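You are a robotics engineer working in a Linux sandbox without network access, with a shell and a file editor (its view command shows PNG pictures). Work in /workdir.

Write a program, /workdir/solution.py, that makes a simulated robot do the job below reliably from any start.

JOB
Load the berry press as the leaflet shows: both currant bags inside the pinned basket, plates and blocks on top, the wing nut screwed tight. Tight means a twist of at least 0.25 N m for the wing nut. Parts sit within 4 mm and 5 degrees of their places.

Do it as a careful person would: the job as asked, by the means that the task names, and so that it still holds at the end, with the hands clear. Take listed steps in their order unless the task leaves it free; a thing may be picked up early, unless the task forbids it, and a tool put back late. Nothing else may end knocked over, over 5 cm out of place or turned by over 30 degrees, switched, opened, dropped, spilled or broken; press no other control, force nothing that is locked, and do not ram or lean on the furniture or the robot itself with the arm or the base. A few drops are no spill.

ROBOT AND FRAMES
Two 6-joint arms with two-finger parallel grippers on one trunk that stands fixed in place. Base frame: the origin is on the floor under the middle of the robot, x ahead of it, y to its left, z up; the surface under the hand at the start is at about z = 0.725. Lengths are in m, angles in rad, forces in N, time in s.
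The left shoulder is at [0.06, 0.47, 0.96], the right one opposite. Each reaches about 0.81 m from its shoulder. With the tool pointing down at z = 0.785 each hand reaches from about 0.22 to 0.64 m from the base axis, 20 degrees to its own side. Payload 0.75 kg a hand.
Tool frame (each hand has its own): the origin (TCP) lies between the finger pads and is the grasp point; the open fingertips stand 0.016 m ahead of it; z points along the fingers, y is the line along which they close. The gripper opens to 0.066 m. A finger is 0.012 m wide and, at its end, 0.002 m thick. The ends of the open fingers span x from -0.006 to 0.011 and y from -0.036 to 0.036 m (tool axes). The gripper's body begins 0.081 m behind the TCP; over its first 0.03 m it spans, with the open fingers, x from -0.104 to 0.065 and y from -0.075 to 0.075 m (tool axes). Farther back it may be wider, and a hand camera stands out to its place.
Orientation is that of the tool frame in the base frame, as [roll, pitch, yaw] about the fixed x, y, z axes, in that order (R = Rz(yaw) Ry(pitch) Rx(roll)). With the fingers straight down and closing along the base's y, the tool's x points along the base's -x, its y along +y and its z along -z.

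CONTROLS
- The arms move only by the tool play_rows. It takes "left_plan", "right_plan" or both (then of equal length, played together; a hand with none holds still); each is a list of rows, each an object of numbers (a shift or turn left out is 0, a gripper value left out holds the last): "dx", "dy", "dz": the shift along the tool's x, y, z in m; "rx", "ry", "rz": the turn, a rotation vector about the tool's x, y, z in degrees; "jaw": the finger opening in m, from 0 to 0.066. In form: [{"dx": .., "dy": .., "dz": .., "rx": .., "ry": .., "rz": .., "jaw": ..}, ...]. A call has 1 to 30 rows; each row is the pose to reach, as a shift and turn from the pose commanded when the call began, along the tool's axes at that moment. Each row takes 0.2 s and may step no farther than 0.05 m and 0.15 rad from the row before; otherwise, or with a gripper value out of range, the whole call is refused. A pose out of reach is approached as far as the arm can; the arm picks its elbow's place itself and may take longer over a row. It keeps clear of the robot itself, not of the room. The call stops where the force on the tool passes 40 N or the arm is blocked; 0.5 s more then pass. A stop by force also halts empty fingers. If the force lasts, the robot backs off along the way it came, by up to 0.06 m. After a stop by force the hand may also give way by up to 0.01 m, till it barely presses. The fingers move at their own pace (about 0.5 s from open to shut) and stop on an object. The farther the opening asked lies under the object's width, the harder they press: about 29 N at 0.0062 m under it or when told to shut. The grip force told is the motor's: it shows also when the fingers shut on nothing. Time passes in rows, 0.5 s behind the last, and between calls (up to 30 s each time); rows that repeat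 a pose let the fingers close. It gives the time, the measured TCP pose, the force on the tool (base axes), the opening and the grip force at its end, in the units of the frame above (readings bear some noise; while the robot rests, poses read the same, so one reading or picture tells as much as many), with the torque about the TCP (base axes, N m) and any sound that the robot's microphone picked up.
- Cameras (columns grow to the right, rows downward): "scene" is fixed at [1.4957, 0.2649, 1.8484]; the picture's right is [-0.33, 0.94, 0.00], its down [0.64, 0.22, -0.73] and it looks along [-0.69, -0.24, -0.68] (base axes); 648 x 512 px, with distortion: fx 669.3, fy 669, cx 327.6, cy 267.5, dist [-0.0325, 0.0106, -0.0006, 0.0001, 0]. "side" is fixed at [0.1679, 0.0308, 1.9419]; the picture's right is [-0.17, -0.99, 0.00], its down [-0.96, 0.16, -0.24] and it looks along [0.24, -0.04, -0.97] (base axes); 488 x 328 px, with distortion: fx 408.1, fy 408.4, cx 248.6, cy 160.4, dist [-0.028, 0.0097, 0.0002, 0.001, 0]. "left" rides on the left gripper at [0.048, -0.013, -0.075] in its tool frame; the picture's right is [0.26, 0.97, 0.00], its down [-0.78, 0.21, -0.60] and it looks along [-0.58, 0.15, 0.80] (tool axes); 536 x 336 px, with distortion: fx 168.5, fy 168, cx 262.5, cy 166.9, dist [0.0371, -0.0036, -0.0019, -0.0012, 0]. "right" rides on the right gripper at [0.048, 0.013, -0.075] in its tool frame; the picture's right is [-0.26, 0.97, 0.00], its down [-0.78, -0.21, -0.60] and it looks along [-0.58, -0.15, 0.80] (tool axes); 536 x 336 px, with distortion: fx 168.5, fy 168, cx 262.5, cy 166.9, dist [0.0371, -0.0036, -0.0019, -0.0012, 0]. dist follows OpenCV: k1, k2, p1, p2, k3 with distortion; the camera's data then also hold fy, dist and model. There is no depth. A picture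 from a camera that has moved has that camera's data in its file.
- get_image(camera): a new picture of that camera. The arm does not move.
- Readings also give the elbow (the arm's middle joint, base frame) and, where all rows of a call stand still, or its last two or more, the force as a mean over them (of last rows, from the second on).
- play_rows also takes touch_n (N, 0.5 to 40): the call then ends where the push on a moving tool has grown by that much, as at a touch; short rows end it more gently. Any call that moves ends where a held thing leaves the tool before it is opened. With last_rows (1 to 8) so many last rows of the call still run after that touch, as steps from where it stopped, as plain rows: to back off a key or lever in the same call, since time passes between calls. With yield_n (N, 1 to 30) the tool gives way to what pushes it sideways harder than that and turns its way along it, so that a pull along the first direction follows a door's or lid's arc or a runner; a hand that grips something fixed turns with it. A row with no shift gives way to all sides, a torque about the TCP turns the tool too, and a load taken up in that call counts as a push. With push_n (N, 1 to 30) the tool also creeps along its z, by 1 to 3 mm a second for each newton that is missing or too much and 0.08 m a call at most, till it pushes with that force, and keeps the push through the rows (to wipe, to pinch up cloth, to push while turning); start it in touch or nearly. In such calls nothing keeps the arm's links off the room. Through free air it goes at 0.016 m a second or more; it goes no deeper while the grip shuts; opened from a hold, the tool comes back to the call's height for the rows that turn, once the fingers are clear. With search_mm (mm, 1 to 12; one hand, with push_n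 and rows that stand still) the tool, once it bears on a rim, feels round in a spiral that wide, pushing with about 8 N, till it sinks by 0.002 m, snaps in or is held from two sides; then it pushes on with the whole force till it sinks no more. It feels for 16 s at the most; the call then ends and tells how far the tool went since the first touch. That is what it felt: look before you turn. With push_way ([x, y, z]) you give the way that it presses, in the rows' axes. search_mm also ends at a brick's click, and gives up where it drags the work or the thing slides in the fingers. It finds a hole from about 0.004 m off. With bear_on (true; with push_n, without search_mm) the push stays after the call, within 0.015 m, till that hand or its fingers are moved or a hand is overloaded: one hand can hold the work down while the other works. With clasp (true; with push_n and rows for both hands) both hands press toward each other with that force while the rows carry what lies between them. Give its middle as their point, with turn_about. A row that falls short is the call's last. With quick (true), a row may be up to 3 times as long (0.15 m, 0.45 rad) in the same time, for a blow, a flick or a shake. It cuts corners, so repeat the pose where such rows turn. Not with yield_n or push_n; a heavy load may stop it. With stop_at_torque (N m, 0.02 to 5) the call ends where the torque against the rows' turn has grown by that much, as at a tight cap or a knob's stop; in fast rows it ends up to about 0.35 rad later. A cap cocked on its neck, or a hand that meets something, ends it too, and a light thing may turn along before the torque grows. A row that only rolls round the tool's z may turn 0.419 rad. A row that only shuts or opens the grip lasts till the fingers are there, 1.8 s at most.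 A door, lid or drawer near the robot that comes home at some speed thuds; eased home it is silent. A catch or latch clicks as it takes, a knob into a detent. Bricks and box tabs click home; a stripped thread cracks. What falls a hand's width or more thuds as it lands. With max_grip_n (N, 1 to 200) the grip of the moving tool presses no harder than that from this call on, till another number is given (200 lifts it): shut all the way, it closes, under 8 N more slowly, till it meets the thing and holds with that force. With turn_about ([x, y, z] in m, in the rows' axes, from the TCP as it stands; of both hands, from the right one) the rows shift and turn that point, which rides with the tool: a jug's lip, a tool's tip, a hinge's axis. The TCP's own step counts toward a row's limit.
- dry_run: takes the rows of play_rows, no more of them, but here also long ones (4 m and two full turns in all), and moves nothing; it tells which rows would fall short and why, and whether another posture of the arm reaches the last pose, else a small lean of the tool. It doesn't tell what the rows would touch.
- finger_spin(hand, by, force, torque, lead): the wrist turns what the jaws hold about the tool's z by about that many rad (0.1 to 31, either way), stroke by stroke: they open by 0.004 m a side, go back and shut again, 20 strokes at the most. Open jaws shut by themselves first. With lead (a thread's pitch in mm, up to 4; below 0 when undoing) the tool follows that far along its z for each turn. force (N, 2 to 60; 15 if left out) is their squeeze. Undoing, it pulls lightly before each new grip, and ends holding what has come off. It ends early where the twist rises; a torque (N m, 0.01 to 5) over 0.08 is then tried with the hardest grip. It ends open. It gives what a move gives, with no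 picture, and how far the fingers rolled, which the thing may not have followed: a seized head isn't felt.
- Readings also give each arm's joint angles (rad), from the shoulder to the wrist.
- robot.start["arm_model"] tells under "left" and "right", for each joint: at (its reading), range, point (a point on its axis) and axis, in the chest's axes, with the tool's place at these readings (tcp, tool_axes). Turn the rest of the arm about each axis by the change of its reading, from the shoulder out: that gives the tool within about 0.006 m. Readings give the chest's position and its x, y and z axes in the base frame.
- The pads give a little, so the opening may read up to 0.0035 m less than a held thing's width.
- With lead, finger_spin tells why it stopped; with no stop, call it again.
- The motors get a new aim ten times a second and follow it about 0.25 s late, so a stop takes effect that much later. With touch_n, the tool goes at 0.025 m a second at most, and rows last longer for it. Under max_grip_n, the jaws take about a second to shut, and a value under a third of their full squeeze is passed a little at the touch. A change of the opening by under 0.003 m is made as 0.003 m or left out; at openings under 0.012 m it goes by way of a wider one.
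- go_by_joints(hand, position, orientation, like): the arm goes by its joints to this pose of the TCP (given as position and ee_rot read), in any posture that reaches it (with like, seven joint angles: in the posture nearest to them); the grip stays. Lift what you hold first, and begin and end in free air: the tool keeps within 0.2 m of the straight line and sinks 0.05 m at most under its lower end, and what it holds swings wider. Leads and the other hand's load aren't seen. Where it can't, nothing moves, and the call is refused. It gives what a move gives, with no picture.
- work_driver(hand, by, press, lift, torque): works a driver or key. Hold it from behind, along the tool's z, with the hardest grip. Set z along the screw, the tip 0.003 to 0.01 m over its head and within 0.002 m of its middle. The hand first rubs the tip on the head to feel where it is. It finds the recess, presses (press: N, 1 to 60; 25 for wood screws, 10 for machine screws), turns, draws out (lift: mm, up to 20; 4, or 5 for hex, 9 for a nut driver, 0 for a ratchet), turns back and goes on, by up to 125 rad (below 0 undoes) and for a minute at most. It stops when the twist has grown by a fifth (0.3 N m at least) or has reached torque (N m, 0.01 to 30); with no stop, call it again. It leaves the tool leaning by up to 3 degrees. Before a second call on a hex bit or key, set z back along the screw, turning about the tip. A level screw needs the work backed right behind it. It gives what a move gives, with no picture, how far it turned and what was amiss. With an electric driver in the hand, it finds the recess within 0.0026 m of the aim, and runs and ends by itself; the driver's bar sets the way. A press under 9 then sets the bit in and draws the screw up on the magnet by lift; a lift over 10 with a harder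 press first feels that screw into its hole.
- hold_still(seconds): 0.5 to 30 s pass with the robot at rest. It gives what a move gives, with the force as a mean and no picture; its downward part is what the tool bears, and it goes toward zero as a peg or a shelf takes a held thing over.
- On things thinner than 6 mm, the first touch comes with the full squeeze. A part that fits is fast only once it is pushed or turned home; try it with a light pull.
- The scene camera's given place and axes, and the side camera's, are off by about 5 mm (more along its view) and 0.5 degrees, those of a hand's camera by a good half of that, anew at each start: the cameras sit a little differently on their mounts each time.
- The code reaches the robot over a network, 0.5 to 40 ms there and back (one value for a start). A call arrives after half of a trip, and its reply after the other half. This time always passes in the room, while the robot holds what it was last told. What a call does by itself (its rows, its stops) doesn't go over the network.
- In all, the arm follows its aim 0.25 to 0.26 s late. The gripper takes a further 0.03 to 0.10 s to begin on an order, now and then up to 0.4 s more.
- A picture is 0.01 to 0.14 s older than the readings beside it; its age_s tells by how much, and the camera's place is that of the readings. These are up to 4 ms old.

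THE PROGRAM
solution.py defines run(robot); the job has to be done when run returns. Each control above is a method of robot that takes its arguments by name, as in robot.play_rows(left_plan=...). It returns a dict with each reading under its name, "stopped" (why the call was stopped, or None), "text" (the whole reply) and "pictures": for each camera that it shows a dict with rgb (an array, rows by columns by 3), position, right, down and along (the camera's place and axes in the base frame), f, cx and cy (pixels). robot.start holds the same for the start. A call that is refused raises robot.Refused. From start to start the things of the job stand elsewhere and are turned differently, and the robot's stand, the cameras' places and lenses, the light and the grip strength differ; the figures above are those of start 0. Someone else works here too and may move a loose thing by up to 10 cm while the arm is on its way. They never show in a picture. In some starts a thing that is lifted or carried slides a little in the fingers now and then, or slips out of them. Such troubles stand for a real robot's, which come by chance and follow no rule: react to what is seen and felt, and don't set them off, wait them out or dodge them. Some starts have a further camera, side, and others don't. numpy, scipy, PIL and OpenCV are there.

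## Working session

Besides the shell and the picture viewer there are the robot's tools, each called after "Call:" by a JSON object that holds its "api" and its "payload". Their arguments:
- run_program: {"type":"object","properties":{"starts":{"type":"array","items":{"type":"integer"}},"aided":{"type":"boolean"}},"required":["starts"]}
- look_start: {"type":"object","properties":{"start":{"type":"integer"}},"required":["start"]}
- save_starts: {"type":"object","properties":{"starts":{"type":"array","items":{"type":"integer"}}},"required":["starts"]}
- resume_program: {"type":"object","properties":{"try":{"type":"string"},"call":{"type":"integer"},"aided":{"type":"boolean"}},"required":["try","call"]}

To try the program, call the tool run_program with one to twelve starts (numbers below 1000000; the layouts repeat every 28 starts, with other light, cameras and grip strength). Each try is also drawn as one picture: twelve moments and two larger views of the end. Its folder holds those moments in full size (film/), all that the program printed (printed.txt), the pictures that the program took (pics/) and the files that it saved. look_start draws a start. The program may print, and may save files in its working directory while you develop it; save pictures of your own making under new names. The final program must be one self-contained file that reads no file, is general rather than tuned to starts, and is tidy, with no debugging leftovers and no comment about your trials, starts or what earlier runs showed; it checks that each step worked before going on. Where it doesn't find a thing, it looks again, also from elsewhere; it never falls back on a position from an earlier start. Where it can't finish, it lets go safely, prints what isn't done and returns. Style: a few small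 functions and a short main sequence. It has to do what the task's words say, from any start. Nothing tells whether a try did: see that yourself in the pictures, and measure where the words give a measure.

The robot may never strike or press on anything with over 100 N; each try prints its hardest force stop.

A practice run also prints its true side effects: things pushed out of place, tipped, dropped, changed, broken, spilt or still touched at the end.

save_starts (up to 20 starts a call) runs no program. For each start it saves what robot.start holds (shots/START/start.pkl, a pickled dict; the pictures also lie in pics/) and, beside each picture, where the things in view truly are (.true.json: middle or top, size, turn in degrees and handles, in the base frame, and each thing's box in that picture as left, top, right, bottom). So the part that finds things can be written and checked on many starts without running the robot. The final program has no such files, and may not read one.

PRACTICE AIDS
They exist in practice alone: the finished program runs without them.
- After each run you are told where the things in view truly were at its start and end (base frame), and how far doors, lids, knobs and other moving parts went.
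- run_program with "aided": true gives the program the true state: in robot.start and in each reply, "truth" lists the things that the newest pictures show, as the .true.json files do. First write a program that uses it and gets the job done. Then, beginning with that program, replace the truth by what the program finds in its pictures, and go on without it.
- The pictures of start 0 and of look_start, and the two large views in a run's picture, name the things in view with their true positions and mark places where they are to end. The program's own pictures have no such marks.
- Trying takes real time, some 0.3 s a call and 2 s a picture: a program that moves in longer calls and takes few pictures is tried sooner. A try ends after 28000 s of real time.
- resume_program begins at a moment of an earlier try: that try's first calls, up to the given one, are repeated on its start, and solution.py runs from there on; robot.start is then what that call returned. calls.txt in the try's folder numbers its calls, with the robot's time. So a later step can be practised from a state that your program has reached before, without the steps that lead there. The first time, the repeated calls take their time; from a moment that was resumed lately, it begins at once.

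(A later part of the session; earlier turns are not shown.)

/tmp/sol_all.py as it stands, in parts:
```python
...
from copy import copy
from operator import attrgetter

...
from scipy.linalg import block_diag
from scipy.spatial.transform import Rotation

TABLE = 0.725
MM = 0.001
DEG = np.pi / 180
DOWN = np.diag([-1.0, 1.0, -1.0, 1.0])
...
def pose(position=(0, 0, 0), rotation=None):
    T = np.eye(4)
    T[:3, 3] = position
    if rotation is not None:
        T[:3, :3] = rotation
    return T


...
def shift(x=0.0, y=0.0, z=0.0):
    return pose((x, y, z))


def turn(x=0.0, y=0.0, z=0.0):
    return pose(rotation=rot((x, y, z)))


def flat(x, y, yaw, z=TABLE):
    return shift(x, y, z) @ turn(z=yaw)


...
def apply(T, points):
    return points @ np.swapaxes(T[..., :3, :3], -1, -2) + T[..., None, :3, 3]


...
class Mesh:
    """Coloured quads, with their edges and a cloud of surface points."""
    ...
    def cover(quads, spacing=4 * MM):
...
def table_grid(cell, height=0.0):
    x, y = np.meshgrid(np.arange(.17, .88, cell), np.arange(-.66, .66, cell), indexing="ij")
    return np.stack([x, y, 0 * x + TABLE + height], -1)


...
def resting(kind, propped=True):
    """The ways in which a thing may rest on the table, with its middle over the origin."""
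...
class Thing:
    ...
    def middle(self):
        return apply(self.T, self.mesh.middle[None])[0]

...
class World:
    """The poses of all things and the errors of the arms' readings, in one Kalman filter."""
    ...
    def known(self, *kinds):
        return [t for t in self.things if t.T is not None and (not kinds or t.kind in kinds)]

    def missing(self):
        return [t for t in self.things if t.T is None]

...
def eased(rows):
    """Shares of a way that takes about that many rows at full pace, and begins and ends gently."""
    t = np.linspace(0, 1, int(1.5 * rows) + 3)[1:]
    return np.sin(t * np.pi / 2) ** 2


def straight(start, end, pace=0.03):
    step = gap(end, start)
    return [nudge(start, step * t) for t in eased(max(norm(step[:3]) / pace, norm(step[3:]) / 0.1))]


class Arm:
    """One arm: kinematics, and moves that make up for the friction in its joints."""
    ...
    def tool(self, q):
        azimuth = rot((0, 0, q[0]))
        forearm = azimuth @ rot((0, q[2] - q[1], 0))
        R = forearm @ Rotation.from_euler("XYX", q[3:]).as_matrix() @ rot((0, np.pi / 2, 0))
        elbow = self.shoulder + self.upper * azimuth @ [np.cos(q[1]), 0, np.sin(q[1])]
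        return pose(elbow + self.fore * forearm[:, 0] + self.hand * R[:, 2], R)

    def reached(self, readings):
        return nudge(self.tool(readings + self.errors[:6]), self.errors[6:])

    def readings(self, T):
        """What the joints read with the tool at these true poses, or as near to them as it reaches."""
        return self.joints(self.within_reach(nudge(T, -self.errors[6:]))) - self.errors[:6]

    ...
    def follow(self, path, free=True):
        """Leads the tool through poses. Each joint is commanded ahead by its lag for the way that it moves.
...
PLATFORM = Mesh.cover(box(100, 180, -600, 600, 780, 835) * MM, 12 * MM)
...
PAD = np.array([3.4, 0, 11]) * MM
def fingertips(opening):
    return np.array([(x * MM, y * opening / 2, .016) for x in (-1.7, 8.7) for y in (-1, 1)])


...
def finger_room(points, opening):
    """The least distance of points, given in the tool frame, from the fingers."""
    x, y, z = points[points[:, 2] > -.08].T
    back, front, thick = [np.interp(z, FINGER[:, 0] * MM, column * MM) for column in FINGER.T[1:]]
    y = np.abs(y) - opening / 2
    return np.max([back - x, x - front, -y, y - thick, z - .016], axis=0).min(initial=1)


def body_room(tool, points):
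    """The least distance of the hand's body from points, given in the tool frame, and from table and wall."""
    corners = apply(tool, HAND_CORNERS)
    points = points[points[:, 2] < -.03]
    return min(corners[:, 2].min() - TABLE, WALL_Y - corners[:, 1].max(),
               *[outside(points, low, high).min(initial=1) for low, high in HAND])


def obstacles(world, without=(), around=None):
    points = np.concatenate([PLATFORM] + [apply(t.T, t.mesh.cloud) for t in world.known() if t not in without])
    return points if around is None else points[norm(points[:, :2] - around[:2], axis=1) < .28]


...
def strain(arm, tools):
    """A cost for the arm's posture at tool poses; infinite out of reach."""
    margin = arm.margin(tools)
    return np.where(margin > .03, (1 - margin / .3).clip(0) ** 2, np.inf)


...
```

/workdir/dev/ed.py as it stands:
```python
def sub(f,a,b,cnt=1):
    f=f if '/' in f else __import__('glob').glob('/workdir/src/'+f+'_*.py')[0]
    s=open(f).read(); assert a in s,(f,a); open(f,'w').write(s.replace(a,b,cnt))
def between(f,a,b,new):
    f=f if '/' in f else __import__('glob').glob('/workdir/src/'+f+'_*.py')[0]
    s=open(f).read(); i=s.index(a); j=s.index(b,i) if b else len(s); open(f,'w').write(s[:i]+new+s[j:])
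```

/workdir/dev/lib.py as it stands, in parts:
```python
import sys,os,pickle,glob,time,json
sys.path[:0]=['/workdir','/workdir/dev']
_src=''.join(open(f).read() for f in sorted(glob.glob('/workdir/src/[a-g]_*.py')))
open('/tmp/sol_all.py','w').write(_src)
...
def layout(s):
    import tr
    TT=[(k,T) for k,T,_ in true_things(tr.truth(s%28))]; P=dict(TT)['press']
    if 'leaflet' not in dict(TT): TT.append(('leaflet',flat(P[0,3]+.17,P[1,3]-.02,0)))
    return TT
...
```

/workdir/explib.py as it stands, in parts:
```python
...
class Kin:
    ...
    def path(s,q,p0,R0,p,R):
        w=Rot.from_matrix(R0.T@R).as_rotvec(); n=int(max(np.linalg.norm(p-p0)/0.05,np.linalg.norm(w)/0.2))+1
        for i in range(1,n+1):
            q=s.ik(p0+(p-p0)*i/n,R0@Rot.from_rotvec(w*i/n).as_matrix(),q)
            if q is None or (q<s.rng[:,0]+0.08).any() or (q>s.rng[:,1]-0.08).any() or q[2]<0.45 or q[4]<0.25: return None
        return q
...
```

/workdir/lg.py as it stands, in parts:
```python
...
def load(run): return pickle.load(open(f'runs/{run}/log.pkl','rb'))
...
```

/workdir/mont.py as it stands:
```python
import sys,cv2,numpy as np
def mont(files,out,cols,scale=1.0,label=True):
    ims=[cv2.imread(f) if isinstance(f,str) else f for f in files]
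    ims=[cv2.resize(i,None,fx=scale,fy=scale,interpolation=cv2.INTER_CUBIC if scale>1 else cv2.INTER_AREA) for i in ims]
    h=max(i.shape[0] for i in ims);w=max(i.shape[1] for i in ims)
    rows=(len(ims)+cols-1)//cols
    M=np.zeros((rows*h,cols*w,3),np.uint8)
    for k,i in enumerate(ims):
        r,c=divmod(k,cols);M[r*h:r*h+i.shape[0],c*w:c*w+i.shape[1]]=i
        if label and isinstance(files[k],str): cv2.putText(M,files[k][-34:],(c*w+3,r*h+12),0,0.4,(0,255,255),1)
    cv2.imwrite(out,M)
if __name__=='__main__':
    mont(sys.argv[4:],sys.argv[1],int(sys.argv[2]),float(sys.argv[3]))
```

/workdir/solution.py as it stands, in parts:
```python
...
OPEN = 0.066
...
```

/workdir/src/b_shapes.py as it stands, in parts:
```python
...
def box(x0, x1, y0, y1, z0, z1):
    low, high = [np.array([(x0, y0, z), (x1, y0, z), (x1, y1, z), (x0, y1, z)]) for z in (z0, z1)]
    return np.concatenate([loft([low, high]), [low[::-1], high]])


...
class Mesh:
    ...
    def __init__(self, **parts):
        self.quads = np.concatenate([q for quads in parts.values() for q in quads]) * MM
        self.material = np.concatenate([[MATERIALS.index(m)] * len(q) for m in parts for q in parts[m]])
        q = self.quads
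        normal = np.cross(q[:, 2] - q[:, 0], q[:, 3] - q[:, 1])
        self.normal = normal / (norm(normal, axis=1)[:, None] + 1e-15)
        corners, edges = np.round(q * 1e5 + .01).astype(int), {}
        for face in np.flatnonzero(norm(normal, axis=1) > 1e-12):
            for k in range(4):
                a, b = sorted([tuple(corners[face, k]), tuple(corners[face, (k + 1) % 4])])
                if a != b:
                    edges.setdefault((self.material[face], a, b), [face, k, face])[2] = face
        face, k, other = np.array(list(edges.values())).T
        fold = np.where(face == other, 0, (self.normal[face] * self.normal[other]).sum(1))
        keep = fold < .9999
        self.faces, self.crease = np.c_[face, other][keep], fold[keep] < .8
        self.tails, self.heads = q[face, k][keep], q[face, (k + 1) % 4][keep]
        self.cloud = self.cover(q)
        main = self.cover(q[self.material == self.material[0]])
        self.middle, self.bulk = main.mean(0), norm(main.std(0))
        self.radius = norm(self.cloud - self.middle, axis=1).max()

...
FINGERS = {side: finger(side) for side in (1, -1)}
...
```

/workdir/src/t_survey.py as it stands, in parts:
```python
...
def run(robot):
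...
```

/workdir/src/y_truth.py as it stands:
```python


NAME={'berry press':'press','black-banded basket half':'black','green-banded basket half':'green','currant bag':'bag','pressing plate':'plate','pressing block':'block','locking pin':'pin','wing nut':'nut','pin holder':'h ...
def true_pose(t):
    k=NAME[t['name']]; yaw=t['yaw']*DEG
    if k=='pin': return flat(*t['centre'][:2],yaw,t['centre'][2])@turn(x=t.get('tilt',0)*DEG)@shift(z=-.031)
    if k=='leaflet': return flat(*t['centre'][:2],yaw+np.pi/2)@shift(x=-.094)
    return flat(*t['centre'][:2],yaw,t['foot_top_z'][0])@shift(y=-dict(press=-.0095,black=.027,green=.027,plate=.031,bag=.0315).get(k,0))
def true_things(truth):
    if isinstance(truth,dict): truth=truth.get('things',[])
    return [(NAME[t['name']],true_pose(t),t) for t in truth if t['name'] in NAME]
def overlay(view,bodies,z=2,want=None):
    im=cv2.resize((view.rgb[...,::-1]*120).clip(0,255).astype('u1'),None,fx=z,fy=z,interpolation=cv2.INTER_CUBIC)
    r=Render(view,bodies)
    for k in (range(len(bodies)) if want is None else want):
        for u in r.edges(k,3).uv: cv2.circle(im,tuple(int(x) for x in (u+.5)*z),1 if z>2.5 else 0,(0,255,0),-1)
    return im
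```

View /workdir/v/a.png

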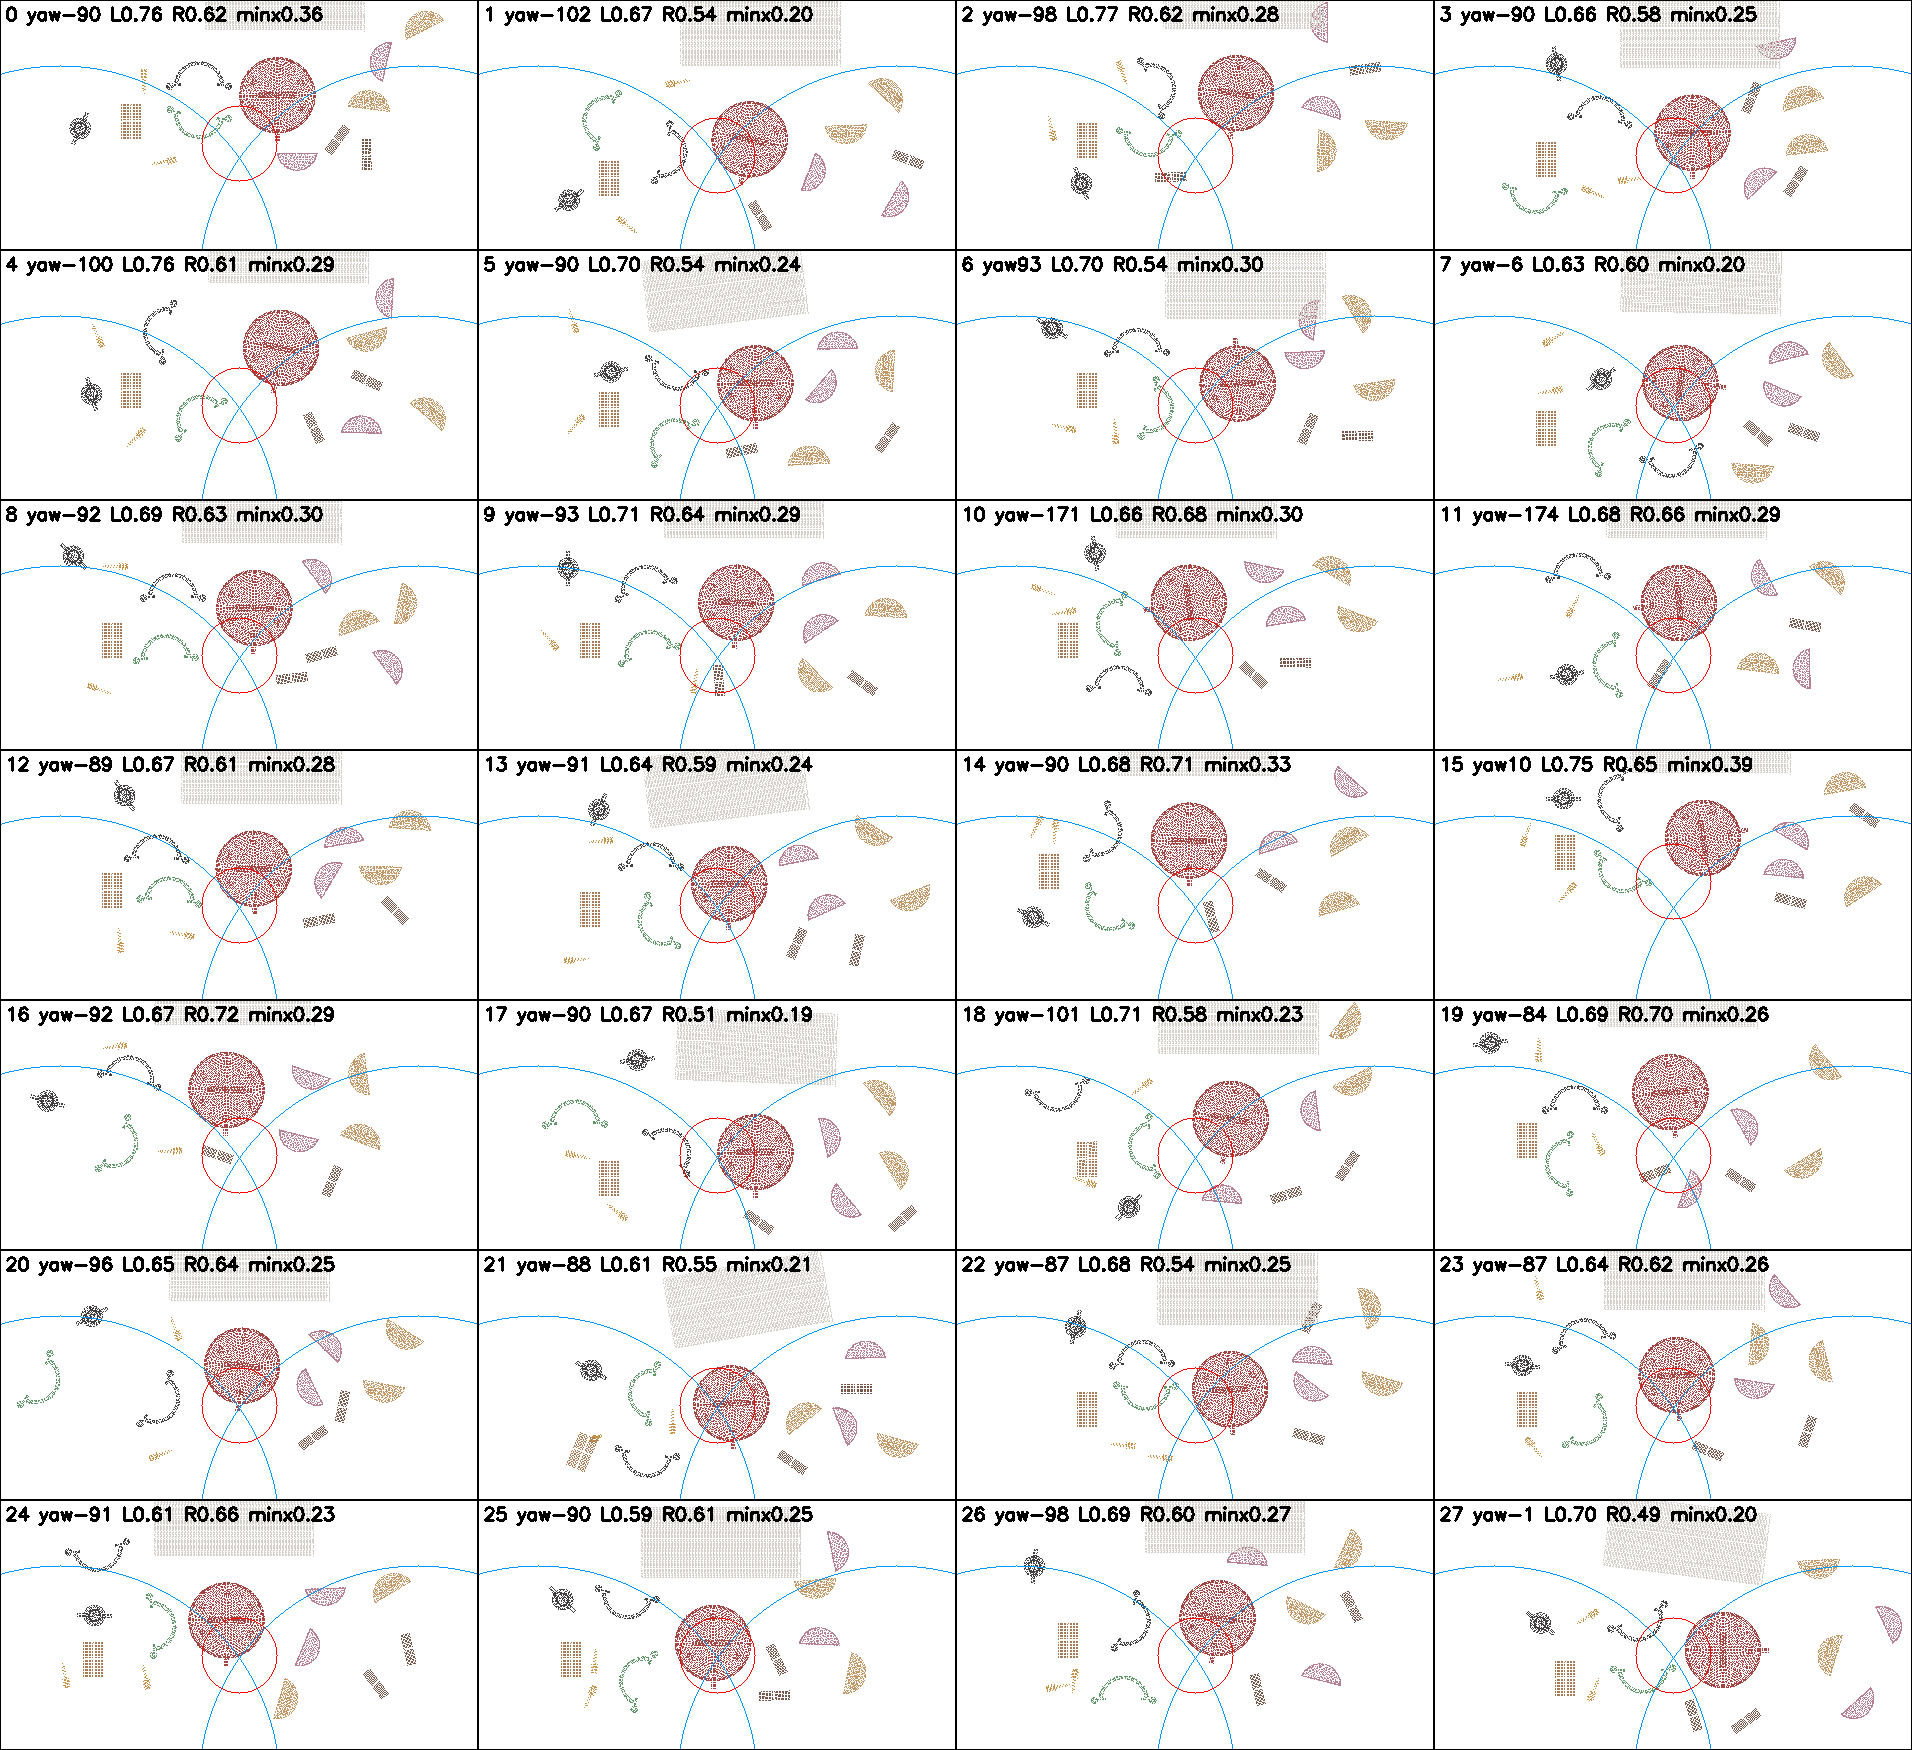

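```bash
cd /workdir; export OMP_NUM_THREADS=1; cat > src/g_grasp.py <<'EOF'


# ---------------------------------------------------------------- grasps

# tool is a pose in the thing's frame. Rough grasps serve only to shift a thing on the table.
Grasp = namedtuple("Grasp", "tool width cost rough")
Option = namedtuple("Option", "cost arm grasp where")


def grasps(width, contacts, leans=range(-45, 46, 5), skews=(0,), rough=False):
    """Contacts are x, y, z (mm), the turn of the closing line from the thing's y (degrees), and a cost."""
    return [Grasp(pose(np.array(point) * MM) @ turn(z=(yaw + flip) * DEG) @ DOWN @ turn(y=lean * DEG)
                  @ turn(x=skew * DEG) @ pose(-PAD), width * MM, cost + (skew / 12) ** 2, rough or skew != 0)
            for *point, yaw, cost in contacts for flip in (0, 180) for lean in leans for skew in skews]


def on_arc(radius, height, angles, cost):
    return [(-radius * np.sin(a * DEG), radius * np.cos(a * DEG), height, a, (a / cost) ** 2) for a in angles]


SKEWED = dict(leans=range(-40, 41, 20), skews=(-24, -16, -8, 8, 16, 24))
HALF_GRASPS = grasps(8, on_arc(61, 86, np.arange(-3, 4) * 15.2, 35))
GRASPS = dict(
    bag=grasps(43, [(x, 31 - x * x / 220, 55, -x / 2, (x / 20) ** 2) for x in range(-24, 25, 6)])
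    + grasps(43, [(0, 31, 52, 0, 0)], **SKEWED),
    black=HALF_GRASPS,
    green=HALF_GRASPS,
    plate=grasps(14, [(x, 29, 22, 0, (x / 30) ** 2) for x in range(-30, 31, 6)])
    + grasps(18, [(0, 29, 35, 90, 1)], rough=True) + grasps(14, [(0, 29, 25, 0, 0)], **SKEWED),
    block=grasps(22, [(0, y, 17, 90, (y / 30) ** 2) for y in range(-30, 31, 6)])
    + grasps(22, [(0, 0, 17, 90, 0)], **SKEWED),
    nut=grasps(31, [(0, 0, 25, a, (a / 60) ** 2) for a in (-30, -15, 0, 15, 30)])
    + grasps(31, [(0, 0, 27, 0, 0)], **SKEWED),
    pin=grasps(16, [(0, 0, 52, 90, 0)], [0, -15, -30, -45, -49, -53, -57, -61, -65])
    + grasps(16, [(0, 0, 51, 90, 0)], [*range(-130, -69, 10), *range(50, 131, 10)], (-16, -8, 0, 8, 16), True))
SPARE, TIGHT_SPARE = 16 * MM, 5 * MM


def posture_cost(arm, tools):
    return strain(arm, tools) + .5 * (np.arccos(-tools[..., 2, 2].clip(-1, 1)) / (40 * DEG)) ** 2


def squeeze_cost(tool, points, openings):
    """A cost for how near the hand comes to the points on its way down to a pose."""
    least, local = 1, apply(inv(tool), points)
    for height in (0, .015, .04, .08):
        raised = local - height * tool[2, :3]
        least = min(least, body_room(shift(z=height) @ tool, raised) / 2, *[finger_room(raised, o) for o in openings])
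    tips = apply(tool, fingertips(max(openings)))[:, 2].min() - TABLE
    return 2 * max(1 - least / .007, 0) ** 2 if least > .002 and tips > 0 else np.inf


def options(world, thing, poses, taking, fine=False):
    """The ways to take a thing from these poses, or to set it down at them; the cheapest first."""
    usable = [g for g in GRASPS[thing.kind] if not (fine and g.rough)]
    found = []
    for T in poses:
        tools = T @ np.array([g.tool for g in usable])
        points = obstacles(world, [thing], T[:3, 3])
        costs = [posture_cost(arm, tools) + strain(arm, shift(z=.04) @ tools) for arm in world.arms]
        for k in np.flatnonzero(np.min(costs, 0) < np.inf):
            grasp = usable[k]
            extra = squeeze_cost(tools[k], points, (grasp.width + (SPARE if taking else TIGHT_SPARE),))
            found += [Option(cost[k] + extra + grasp.cost / 2, arm, grasp, T) for arm, cost in zip(world.arms, costs)]
    return sorted((o for o in found if o.cost < np.inf), key=attrgetter("cost"))


def free_spots(world, thing, keep_out):
    """Poses of rest on the table with room all round."""
    grid = table_grid(.03).reshape(-1, 3)
    others = np.concatenate([obstacles(world, [thing]), keep_out])[:, :2]
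    tree, rest = cKDTree(others), resting(thing.kind)[0]
    outline = apply(rest, thing.mesh.cloud[::7])
    poses = np.array([flat(x, y, yaw * DEG) for x, y, _ in grid[tree.query(grid[:, :2])[0] > .03]
                      for yaw in range(0, 360, 20)])
    points = apply(poses, outline)[..., :2]
    low, high = world.extent
    inside = ((points > low) & (points < high)).all((1, 2))
    poses, points = poses[inside], points[inside]
    return poses[tree.query(points, distance_upper_bound=.02)[0].min(1) >= .02] @ rest


def stopover(world, thing, picks, places=(), keep_out=np.empty((0, 3))):
    """The best way to a free spot of the table, from where one of the places can be served. Gives cost, pick and spot."""
    spots = free_spots(world, thing, keep_out)
    picks, places = varied(picks), varied(places)
    legs = [np.array([o.cost + posture_cost(o.arm, spots @ o.grasp.tool) for o in ends]) for ends in (picks, places)]
    costs = legs[0].min(0) + (legs[1].min(0) if places else 0) + 3 * norm(spots[:, :2, 3] - thing.T[:2, 3], axis=1)
    best = np.inf, None, None
    for k in np.argsort(costs)[:150]:
        if costs[k] >= best[0]:
            break
        ends = [ends[leg[:, k].argmin()] for ends, leg in zip((picks, places), legs) if ends]
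        points = obstacles(world, [thing], spots[k][:3, 3])
        cost = costs[k] + sum(squeeze_cost(spots[k] @ o.grasp.tool, points, (o.grasp.width + SPARE,)) for o in ends)
        if cost < best[0]:
            best = cost, ends[0], spots[k]
    return best


def varied(found):
    """The best few options of each arm, each grasp once."""
    best = {(o.arm, id(o.grasp)): o for o in found[::-1]}
    ranked = sorted(best.values(), key=attrgetter("cost"))
    return [o for arm in {o.arm for o in ranked} for o in [o for o in ranked if o.arm is arm][:10]]


def plan(world, thing, seats):
    """The best next move toward one of the seats: cost, pick, and the pose to set the thing down at."""
    picks, places = options(world, thing, [thing.T], True), options(world, thing, seats, False, True)
    if not picks or not places:
        return np.inf, None, None
    cheapest = {(o.arm, id(o.grasp)): o for o in picks}
    best = min([(pick.cost + o.cost, pick, o.where) for o in places if (pick := cheapest.get((o.arm, id(o.grasp))))],
               key=itemgetter(0), default=(np.inf, None, None))
    if best[0] > picks[0].cost + places[0].cost + RELAY_COST:
        cost, pick, spot = stopover(world, thing, picks, places)
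        best = min(best, (cost + RELAY_COST, pick, spot), key=itemgetter(0))
    return best


RELAY_COST = 1.5
EOF
python - <<'EOF'
import sys; sys.path[:0]=['/workdir/dev']
from ed import *
sub('a','from operator import attrgetter','from operator import attrgetter, itemgetter')
sub('a','from scipy.spatial.transform','from scipy.spatial import cKDTree\nfrom scipy.spatial.transform')
sub('dev/lib.py','[a-g]_*.py','[a-k]_*.py')
EOF
cat > dev/t_plan.py <<'EOF'
from lib import *
class Fake: pass
rb=Fake(); rb.start=pickle.load(open('runs/014_start0/survey.pkl','rb'))[1]
def make(s):
    W=World(rb,[Arm(rb,h) for h in('left','right')])
    for k,T in layout(s): [t for t in W.missing() if t.kind==k][0].T=T
    pts=obstacles(W,W.known('leaflet'))[len(PLATFORM):,:2]; W.extent=pts.min(0),pts.max(0)
    return W
def say(o): 
    t=o.where@o.grasp.tool
    return f"{o.arm.name[0]}{o.cost:.1f}{'r' if o.grasp.rough else ''}"
if __name__=='__main__':
  for s in range(28):
    W=make(s); out=[]
    for t in W.known(*GRASPS):
        o=options(W,t,[t.T],True)
        if not o or o[0].cost>1.2: out.append(f"{t.kind}:{say(o[0]) if o else 'NONE'}@{t.middle[:2]}")
    if out: print(s,*out)
EOF
time python dev/t_plan.py
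```

```text
Still running in the background as job /tmp/bash_jobs.1000/14aa6a5c833e (pid 3094).
```

```bash
cd /workdir; export OMP_NUM_THREADS=1; cat /tmp/bash_jobs.1000/14aa6a5c833e/stdout; kill -- -$(cat /tmp/bash_jobs.1000/14aa6a5c833e/pid); cat > dev/t_x.py <<'EOF'
from t_plan import *
import cProfile
W=make(0); print({k:len(g) for k,g in GRASPS.items()},len(obstacles(W,[],np.array([.5,0,0]))))
cProfile.run("options(W,W.things[4],[W.things[4].T],True)",sort='tottime')
EOF
python dev/t_x.py | head -20
```

```text
{'bag': 402, 'black': 266, 'green': 266, 'plate': 516, 'block': 478, 'nut': 250, 'pin': 178} 17346
         60903 function calls in 2.282 seconds

   Ordered by: internal time

   ncalls  tottime  percall  cumtime  percall filename:lineno(function)
     8095    0.552    0.000    0.552    0.000 {method 'reduce' of 'numpy.ufunc' objects}
      660    0.511    0.001    0.981    0.001 sol_all.py:908(finger_room)
     1980    0.234    0.000    0.234    0.000 {built-in method numpy._core._multiarray_umath.interp}
      660    0.188    0.000    0.839    0.001 sol_all.py:916(body_room)
      165    0.182    0.001    2.222    0.013 sol_all.py:1040(squeeze_cost)
     2640    0.162    0.000    0.544    0.000 sol_all.py:904(outside)
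     1003    0.142    0.000    0.161    0.000 sol_all.py:58(apply)
      662    0.031    0.000    0.040    0.000 _twodim_base_impl.py:176(eye)
     1980    0.028    0.000    0.278    0.000 _function_base_impl.py:1527(interp)
      165    0.027    0.000    0.046    0.000 _linalg.py:557(inv)
      661    0.024    0.000    0.168    0.000 fromnumeric.py:69(_wrapreduction)
        1    0.023    0.023    2.278    2.278 sol_all.py:1050(options)
      662    0.019    0.000    0.059    0.000 sol_all.py:30(pose)
     4129    0.013    0.000    0.062    0.000 {method 'min' of 'numpy.ndarray' objects}
```

```bash
cd /workdir; export OMP_NUM_THREADS=1; cat > src/f_plan.py <<'EOF'


# ---------------------------------------------------------------- ways through the room

# Boxes round the hand in the tool frame: hand camera, rail, camera bracket, wrist.
HAND = Mesh.cover(MM * np.concatenate([box(28, 71, -30, 30, -92, -55), box(-41, 41, -79, 79, -116, -65),
                                       box(-119, -30, -27, 27, -142, -85), box(-45, 45, -41, 41, -240, -110)]), .012)
FINGER_SKIN = Mesh.cover(FINGERS[1].quads, .005)
PAD = np.array([3.4, 0, 11]) * MM


def hand_points(opening):
    finger = FINGER_SKIN + [0, opening / 2, 0]
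    return np.concatenate([HAND, finger, finger * [1, -1, 1]])


class Terrain:
    """The height of what stands on and round the table, seen from above."""

    CELL, CORNER = .0015, np.array([0, -.75])

    def __init__(self, world, without=()):
        self.heights, self.widened = np.full((700, 1000), TABLE, "f4"), {}
        self.heights[:int(.18 / self.CELL)] = .835  # The robot's platform.
        self.heights[:, int(1.42 / self.CELL):] = 2  # The wall on the left.
        for thing in world.known():
            if thing not in without:
                points = apply(thing.T, thing.mesh.skin)
                np.maximum.at(self.heights, self.cells(points), points[:, 2].astype("f4"))

    def cells(self, points):
        index = ((points[..., :2] - self.CORNER) / self.CELL).astype(int)
        return index[..., 0].clip(0, 699), index[..., 1].clip(0, 999)

    def room(self, tools, points, margin):
        """How far points of the hand, at these poses, stay above everything within a margin round them."""
        if margin not in self.widened:
            disk = cv2.getStructuringElement(cv2.MORPH_ELLIPSE, (2 * round(margin / self.CELL) + 1,) * 2)
            self.widened[margin] = cv2.dilate(self.heights, disk)
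        points = apply(tools, points)
        return (points[..., 2] - self.widened[margin][self.cells(points)]).min(-1)


def route(world, arm, goal):
    """Tool poses that lead to the goal: straight up as far as need be, across, and straight down."""
    start, terrain = arm.true, Terrain(world, [arm.load])
    points = [hand_points(arm.jaw), hand_points(arm.width)] + ([apply(arm.in_hand, arm.load.mesh.cloud)] if arm.load else [])
    for height in np.arange(min(start[2, 3], goal[2, 3]), TABLE + .36, .02):
        first, last = ends = [shift(z=max(height - T[2, 3], 0)) @ T for T in (start, goal)]
        a, b = arm.readings(np.array(ends))
        rows = max(np.abs(b - a).max() / .11, norm((last - first)[:3, 3]) / .035)
        across = [arm.reached(a + (b - a) * t) for t in eased(rows)]
        if terrain.room(np.array([first] + across), np.concatenate(points), .025).min() > .02:
            break
    return straight(start, first) + across + straight(last, goal)


def travel(world, arm, goal):
    for other in world.arms:
        if other is not arm and norm((other.true - home(other))[:3, 3]) > .05:
            other.follow(route(world, other, home(other)))
    arm.follow(route(world, arm, goal))


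def home(arm):
    return shift(.28, .44 * arm.side, TABLE + .3) @ DOWN


def strain(arm, tools):
    """A cost for the arm's posture at tool poses; infinite out of reach."""
    margin = arm.margin(tools)
    return np.where(margin > .03, (1 - margin / .3).clip(0) ** 2, np.inf)


def view_of(world, point, distance, arms=None, yaw=0.0):
    """Takes the best placed arm to where its camera looks down on a point, turned by about yaw, and looks."""
    angles = DEG * np.array(list(product(range(-90, 91, 30), range(-40, 21, 10), range(-30, 31, 15))))
    tools = np.tile(np.eye(4), (len(angles), 1, 1))
    tools[:, :3, :3] = Rotation.from_euler("ZYX", angles + [yaw, 0, 0]).as_matrix()
    tools = pose(point) @ tools @ DOWN @ shift(x=-.01, z=-distance)
    costs = (angles ** 2 * [.3, 3, 3]).sum(1) + (.03 - Terrain(world).room(tools, hand_points(OPEN), .025)).clip(0) * 1e3
    arms = arms or world.arms
    costs = np.array([costs + strain(arm, tools) for arm in arms])
    which, k = np.unravel_index(costs.argmin(), costs.shape)
    if costs[which, k] > 10:
        return view_of(world, point, distance + .04, arms, yaw) if distance < .35 else None
    arms[which].jaw = OPEN
    travel(world, arms[which], tools[k])
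    return arms[which]
EOF
python - <<'EOF'
import sys; sys.path[:0]=['/workdir/dev']
from ed import *
sub('a','from operator import','from itertools import product\nfrom operator import')
sub('b','self.cloud = self.cover(q)\n','self.cloud, self.skin = self.cover(q), self.cover(q, 2 * MM)\n')
between('g','def squeeze_cost','def free_spots','''def crowding(terrain, tools, opening):
    """A cost for how near the hand comes to things on its way down to tool poses."""
    points = hand_points(opening)
    return np.select([terrain.room(tools, points, margin) < least for margin, least in
                      ((.0015, 0), (.003, .001), (.0045, .002), (.0075, .003))], [np.inf, 1.5, .6, .2], 0)


def options(world, thing, poses, taking):
    """The ways to take a thing from these poses, or to seat it at them; the cheapest first."""
    terrain, found = Terrain(world, [thing]), []
    for T, (width, group) in product(poses, [(w, [*g]) for w, g in groupby(GRASPS[thing.kind], attrgetter("width"))]):
        group = [g for g in group if taking or not g.rough]
        tools = T @ np.reshape([g.tool for g in group], (-1, 4, 4))
        for arm in world.arms if group else ():
            costs = posture_cost(arm, tools) + strain(arm, shift(z=.04) @ tools)
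            within = np.flatnonzero(costs < np.inf)
            costs[within] += crowding(terrain, tools[within], width + (SPARE if taking else TIGHT_SPARE))
            found += [Option(cost + g.cost / 2, arm, g, T) for cost, g in zip(costs, group) if cost < np.inf]
    return sorted(found, key=attrgetter("cost"))


''')
between('g','def free_spots','def varied','''def free_spots(world, thing, keep_out):
    """Poses of rest on the table with room all round."""
    others = np.concatenate([keep_out] + [apply(t.T, t.mesh.cloud)[:, :2] for t in world.known() if t is not thing])
    tree, rest, grid = cKDTree(others), resting(thing.kind)[0], table_grid(.03)[..., :2].reshape(-1, 2)
    poses = np.array([flat(*spot, yaw * DEG) @ rest for spot in grid[tree.query(grid)[0] > .03] for yaw in range(0, 360, 20)])
    points = apply(poses, thing.mesh.cloud[::len(thing.mesh.cloud) // 80])[..., :2]
    low, high = world.extent
    inside = ((points > low) & (points < high)).all((1, 2))
    return poses[inside][tree.query(points[inside], distance_upper_bound=.02)[0].min(1) > .02]


def stopover(world, thing, picks, places=(), keep_out=np.empty((0, 2))):
    """The best move to a free spot of the table from which one of the places can be served."""
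    spots, terrain = free_spots(world, thing, keep_out), Terrain(world, [thing])
    legs = [varied(ends) for ends in (picks, places) if ends]
    costs = [np.array([o.cost + posture_cost(o.arm, spots @ o.grasp.tool) for o in ends]) for ends in legs]
    total = sum(c.min(0) for c in costs) + 3 * norm(spots[:, :2, 3] - thing.T[:2, 3], axis=1)
    moves = [NO_MOVE]
    for k in np.argsort(total)[:200]:
        ends = [ends[c[:, k].argmin()] for ends, c in zip(legs, costs)]
        extra = sum(crowding(terrain, spots[k] @ o.grasp.tool, o.grasp.width + SPARE) for o in ends)
        moves.append(Move(total[k] + extra, thing, ends[0].arm, ends[0].grasp, spots[k], None))
    return min(moves, key=attrgetter("cost"))


''')
between('g','def plan(',None,'''def plan(world, thing, seats):
    """The best next move of a thing toward one of the seats, each given as a function that tells its pose."""
    poses = [seat() for seat in seats]
    picks, places = options(world, thing, [thing.T], True), options(world, thing, poses, False)
    if not picks or not places:
        return NO_MOVE
    taking, seat_of = {(o.arm, id(o.grasp)): o.cost for o in picks}, dict(zip(map(id, poses), seats))
    moves = [Move(taking.get((o.arm, id(o.grasp)), np.inf) + o.cost, thing, o.arm, o.grasp, o.where, seat_of[id(o.where)])
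             for o in places]
    if min(move.cost for move in moves) > picks[0].cost + places[0].cost + RELAY_COST:
        move = stopover(world, thing, picks, places)
        moves.append(move._replace(cost=move.cost + RELAY_COST))
    return min(moves, key=attrgetter("cost"))
''')
sub('g','''Option = namedtuple("Option", "cost arm grasp where")
''','''Option = namedtuple("Option", "cost arm grasp where")
Move = namedtuple("Move", "cost thing arm grasp where seat")
NO_MOVE, RELAY_COST = Move(np.inf, *[None] * 5), 1.5
''')
sub('a','import product','import groupby, product')
sub('a','attrgetter, itemgetter','attrgetter')
sub('dev/t_plan.py',"pts=obstacles(W,W.known('leaflet'))[len(PLATFORM):,:2]","pts=np.concatenate([apply(t.T,t.mesh.cloud) for t in W.known() if t.kind!='leaflet'])[:,:2]")
EOF
time timeout 500 python dev/t_plan.py
```

```text
0 pin:l2.5r@[0.62 0.25]
1 pin:NONE@[0.23 0.25]
2 pin:NONE@[0.64 0.2 ]
3 bag:NONE@[ 0.68 -0.27]
6 pin:l1.9r@[0.31 0.21]
10 pin:l1.5r@[0.52 0.33]
13 pin:l1.9r@[0.26 0.39]
16 pin:NONE@[0.69 0.31]
17 pin:NONE@[0.24 0.25]
18 plate:r2.4r@[ 0.75 -0.4 ] pin:NONE@[0.59 0.13] pin:NONE@[0.33 0.27]
20 pin:NONE@[0.26 0.23]
21 pin:NONE@[0.34 0.12]
22 block:r2.0@[ 0.63 -0.3 ] pin:l1.5r@[0.26 0.07]
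25 pin:NONE@[0.31 0.33] pin:NONE@[0.37 0.32]
26 bag:r1.4@[ 0.66 -0.14]
real	1m23.410s
user	0m51.474s
sys	0m4.660s
```

```bash
cd /workdir; export OMP_NUM_THREADS=1; python - <<'EOF'
import sys; sys.path[:0]=['/workdir/dev']
from ed import *
sub('f','np.full((700, 1000), TABLE, "f4")','np.full((700, 1000), TABLE - .003, "f4")')
sub('g','''+ grasps(16, [(0, 0, 51, 90, 0)], [*range(-130, -69, 10), *range(50, 131, 10)], (-16, -8, 0, 8, 16), True))''','''+ grasps(16, [(0, 0, 51, 90, 0)], [*range(-130, -49, 10), *range(50, 131, 10)], range(-18, 19, 6), True))''')
EOF
cat > dev/t_x.py <<'EOF'
from t_plan import *
for s in (1,2,16,17,18,20,21,25):
    W=make(s)
    for t in W.known('pin'):
        o=options(W,t,[t.T],True)
        if o and o[0].cost<1.2: continue
        a=W.arms[0]; tools=t.T@np.array([g.tool for g in GRASPS['pin']]); ok=posture_cost(a,tools)<np.inf
        te=Terrain(W,[t]); P=hand_points(.032); r=te.room(tools,P,.0015); k=np.where(ok,r,-1).argmax()
        pts=apply(tools[k],P); w=(pts[:,2]-te.widened[.0015][te.cells(pts)]).argmin()
        print(s,t.middle,'tipdir',-t.T[:3,2],'ik',ok.sum(),'best room',round(r[k]*1000),'at',pts[w],P[w]*1000,o and say(o[0]))
EOF
python dev/t_x.py
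```

```text
1 [0.23 0.25 0.73] tipdir [-0.63 -0.78 -0.  ] ik 113 best room 1 at [0.24 0.24 0.72] [ -1.7  -16.24  16.  ] l1.4r
2 [0.64 0.2  0.73] tipdir [-0.94 -0.34 -0.  ] ik 36 best room 1 at [0.63 0.21 0.72] [ -1.7  -16.24  16.  ] l2.7r
16 [0.69 0.31 0.73] tipdir [-0.12  0.99 -0.  ] ik 19 best room -69 at [0.65 0.32 0.76] [ -0.44 -30.02 -19.  ] []
18 [0.59 0.13 0.73] tipdir [-0.6  0.8 -0. ] ik 34 best room 1 at [0.6  0.14 0.72] [ -1.7  -16.24  16.  ] l1.4r
18 [0.33 0.27 0.73] tipdir [ 0.33  0.95 -0.  ] ik 119 best room -16 at [0.25 0.17 0.74] [-85.62  -5.4  -85.  ] []
21 [0.34 0.12 0.73] tipdir [ 1.  0. -0.] ik 126 best room 1 at [0.33 0.11 0.72] [-1.7  16.24 16.  ] l1.8r
25 [0.31 0.33 0.73] tipdir [-0.91  0.41 -0.  ] ik 72 best room 1 at [0.31 0.34 0.72] [ -1.7  -16.24  16.  ] l1.8r
25 [0.37 0.32 0.73] tipdir [ 1.   -0.07 -0.  ] ik 81 best room 1 at [0.35 0.25 0.82] [ 41. -79. -65.] l1.8r
```

```bash
cd /workdir; export OMP_NUM_THREADS=1; python - <<'EOF'
import sys; sys.path[:0]=['/workdir/dev']
from ed import *
sub('g','''range(-18, 19, 6), True))''','''range(-18, 19, 6), True)
    + grasps(6, [(0, 0, z, 90, 1) for z in (22, 32)], [*range(-120, -59, 15), *range(60, 121, 15)], rough=True))''')
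EOF
cat > dev/t_x.py <<'EOF'
from t_plan import *
W=make(0)
def stage(P):
    for t in W.things: t.T=None
    W.things[0].T=P; out=[]
    seq=[('bag',[turn(z=0)],33.6),('bag',[turn(z=np.pi)],33.6),('black',[np.eye(4)],33.6),('green',[turn(z=np.pi)],33.6),
     ('pin',[shift(x=.077)@turn(z=a*DEG) for a in range(0,360,30)],91.3),('pin',[shift(x=-.077)@turn(z=a*DEG) for a in range(0,360,30)],91.3),
     ('plate',[np.eye(4)],106),('plate',[turn(z=np.pi)],106),('block',[shift(x=.021)],133.6),('block',[shift(x=-.021)],133.6),('nut',[turn(z=a*DEG) for a in range(0,180,30)],170)]
    for k,Ms,z in seq:
        t=[t for t in W.missing() if t.kind==k][0]; S=[P@shift(z=z*MM)@M for M in Ms]
        o=options(W,t,S,False); s=k[:3]+':'
        for a in W.arms:
            c=[x.cost for x in o if x.arm is a]; s+=f'{c[0]:.1f}/' if c else ' - /'
        out.append(s[:-1]); t.T=S[0]
    return ' '.join(out)
for yaw in (-90,-45,0):
    for x,y in [(.36,0),(.40,0),(.43,0),(.46,0),(.46,-.08)]:
        print(yaw,x,y,stage(flat(x,y,yaw*DEG)),flush=True)
EOF
time timeout 550 python dev/t_x.py
```

```text
-90 0.36 0 bag:1.2/1.2 bag:2.0/2.0 bla:0.0/0.0 gre:0.0/0.0 pin:0.5/0.0 pin:0.0/0.5 pla:0.4/0.5 pla:0.5/0.4 blo:0.3/0.3 blo:0.3/0.3 nut:0.0/0.0
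-90 0.4 0 bag:1.2/1.2 bag:2.0/2.0 bla:0.1/0.1 gre:0.0/0.0 pin:0.5/0.0 pin:0.0/0.5 pla:0.4/0.4 pla:0.5/0.4 blo:0.4/0.3 blo:0.3/0.4 nut:0.1/0.1
-90 0.43 0 bag:1.2/1.2 bag:2.0/2.0 bla:0.2/0.2 gre:0.0/0.0 pin:0.5/0.0 pin:0.0/0.5 pla:0.4/0.4 pla:0.5/0.4 blo:0.5/0.3 blo:0.3/0.5 nut:0.1/0.1
-90 0.46 0 bag:1.2/1.2 bag:2.0/2.0 bla:0.3/0.3 gre:0.0/0.0 pin:0.8/0.0 pin:0.0/0.8 pla:0.5/0.5 pla:0.5/0.4 blo:0.6/0.4 blo:0.4/0.6 nut:0.2/0.2
-90 0.46 -0.08 bag:1.3/1.2 bag:2.3/2.1 bla:0.7/0.1 gre:0.2/0.0 pin:2.2/0.0 pin:0.3/0.2 pla:1.5/0.4 pla:0.6/0.4 blo: - /0.3 blo:1.2/0.3 nut:0.5/0.0
-45 0.36 0 bag:1.3/1.2 bag:2.0/1.3 bla:0.0/0.5 gre:0.0/0.0 pin:0.5/0.0 pin:0.0/0.1 pla:0.5/0.6 pla:0.5/0.4 blo:0.6/0.4 blo:0.4/0.4 nut:0.0/0.0
-45 0.4 0 bag:1.3/1.1 bag:2.0/1.5 bla:0.0/0.7 gre:0.0/0.0 pin:0.5/0.1 pin:0.0/0.1 pla:0.5/ -  pla:0.5/0.5 blo: - /0.4 blo:0.3/0.4 nut:0.1/0.1
-45 0.43 0 bag:1.2/ -  bag:2.0/2.1 bla:0.0/1.1 gre:0.1/0.0 pin:1.2/0.1 pin:0.0/0.1 pla:0.5/ -  pla:0.5/0.5 blo: - /0.4 blo:1.1/0.4 nut:0.1/0.1
-45 0.46 0 bag:1.2/ -  bag:2.0/ -  bla:0.1/1.3 gre:0.1/0.0 pin:1.2/0.2 pin:0.0/0.5 pla:0.5/ -  pla:0.5/ -  blo: - /0.4 blo: - /0.4 nut:0.2/0.2
-45 0.46 -0.08 bag:1.2/1.3 bag:2.2/1.5 bla:0.3/0.7 gre:0.5/0.0 pin: - /0.1 pin:0.1/0.1 pla:0.6/ -  pla:0.6/0.4 blo: - /0.4 blo: - /0.4 nut:0.5/0.0
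0 0.36 0 bag:1.0/1.0 bag:2.0/2.0 bla:0.0/0.2 gre:0.2/0.0 pin:0.1/0.1 pin:0.0/0.0 pla:0.4/0.4 pla:0.4/0.4 blo:0.3/0.3 blo:0.3/0.3 nut:0.0/0.0
0 0.4 0 bag:1.1/1.1 bag:2.0/2.0 bla:0.0/0.2 gre:0.2/0.0 pin:0.5/0.5 pin:0.0/0.0 pla:0.4/0.4 pla:0.4/0.4 blo:0.4/0.4 blo:0.3/0.3 nut:0.1/0.1
0 0.43 0 bag:1.1/1.1 bag:2.0/2.0 bla:0.0/0.3 gre:0.3/0.0 pin:0.5/0.5 pin:0.0/0.0 pla:0.4/0.5 pla:0.5/0.4 blo:0.4/0.4 blo:0.3/0.3 nut:0.1/0.1
0 0.46 0 bag:1.1/1.1 bag:2.1/2.0 bla:0.0/0.4 gre:0.4/0.0 pin:0.6/0.6 pin:0.1/0.1 pla:0.4/0.6 pla:0.6/0.4 blo:0.5/0.5 blo:0.4/0.4 nut:0.2/0.2
0 0.46 -0.08 bag:2.2/1.1 bag: - /2.1 bla:0.3/0.1 gre:1.1/0.0 pin:1.0/0.2 pin:0.3/0.0 pla:1.0/0.4 pla: - /0.4 blo:0.9/0.4 blo:0.6/0.4 nut:0.5/0.0
real	0m45.404s
user	0m31.261s
sys	0m1.680s
```

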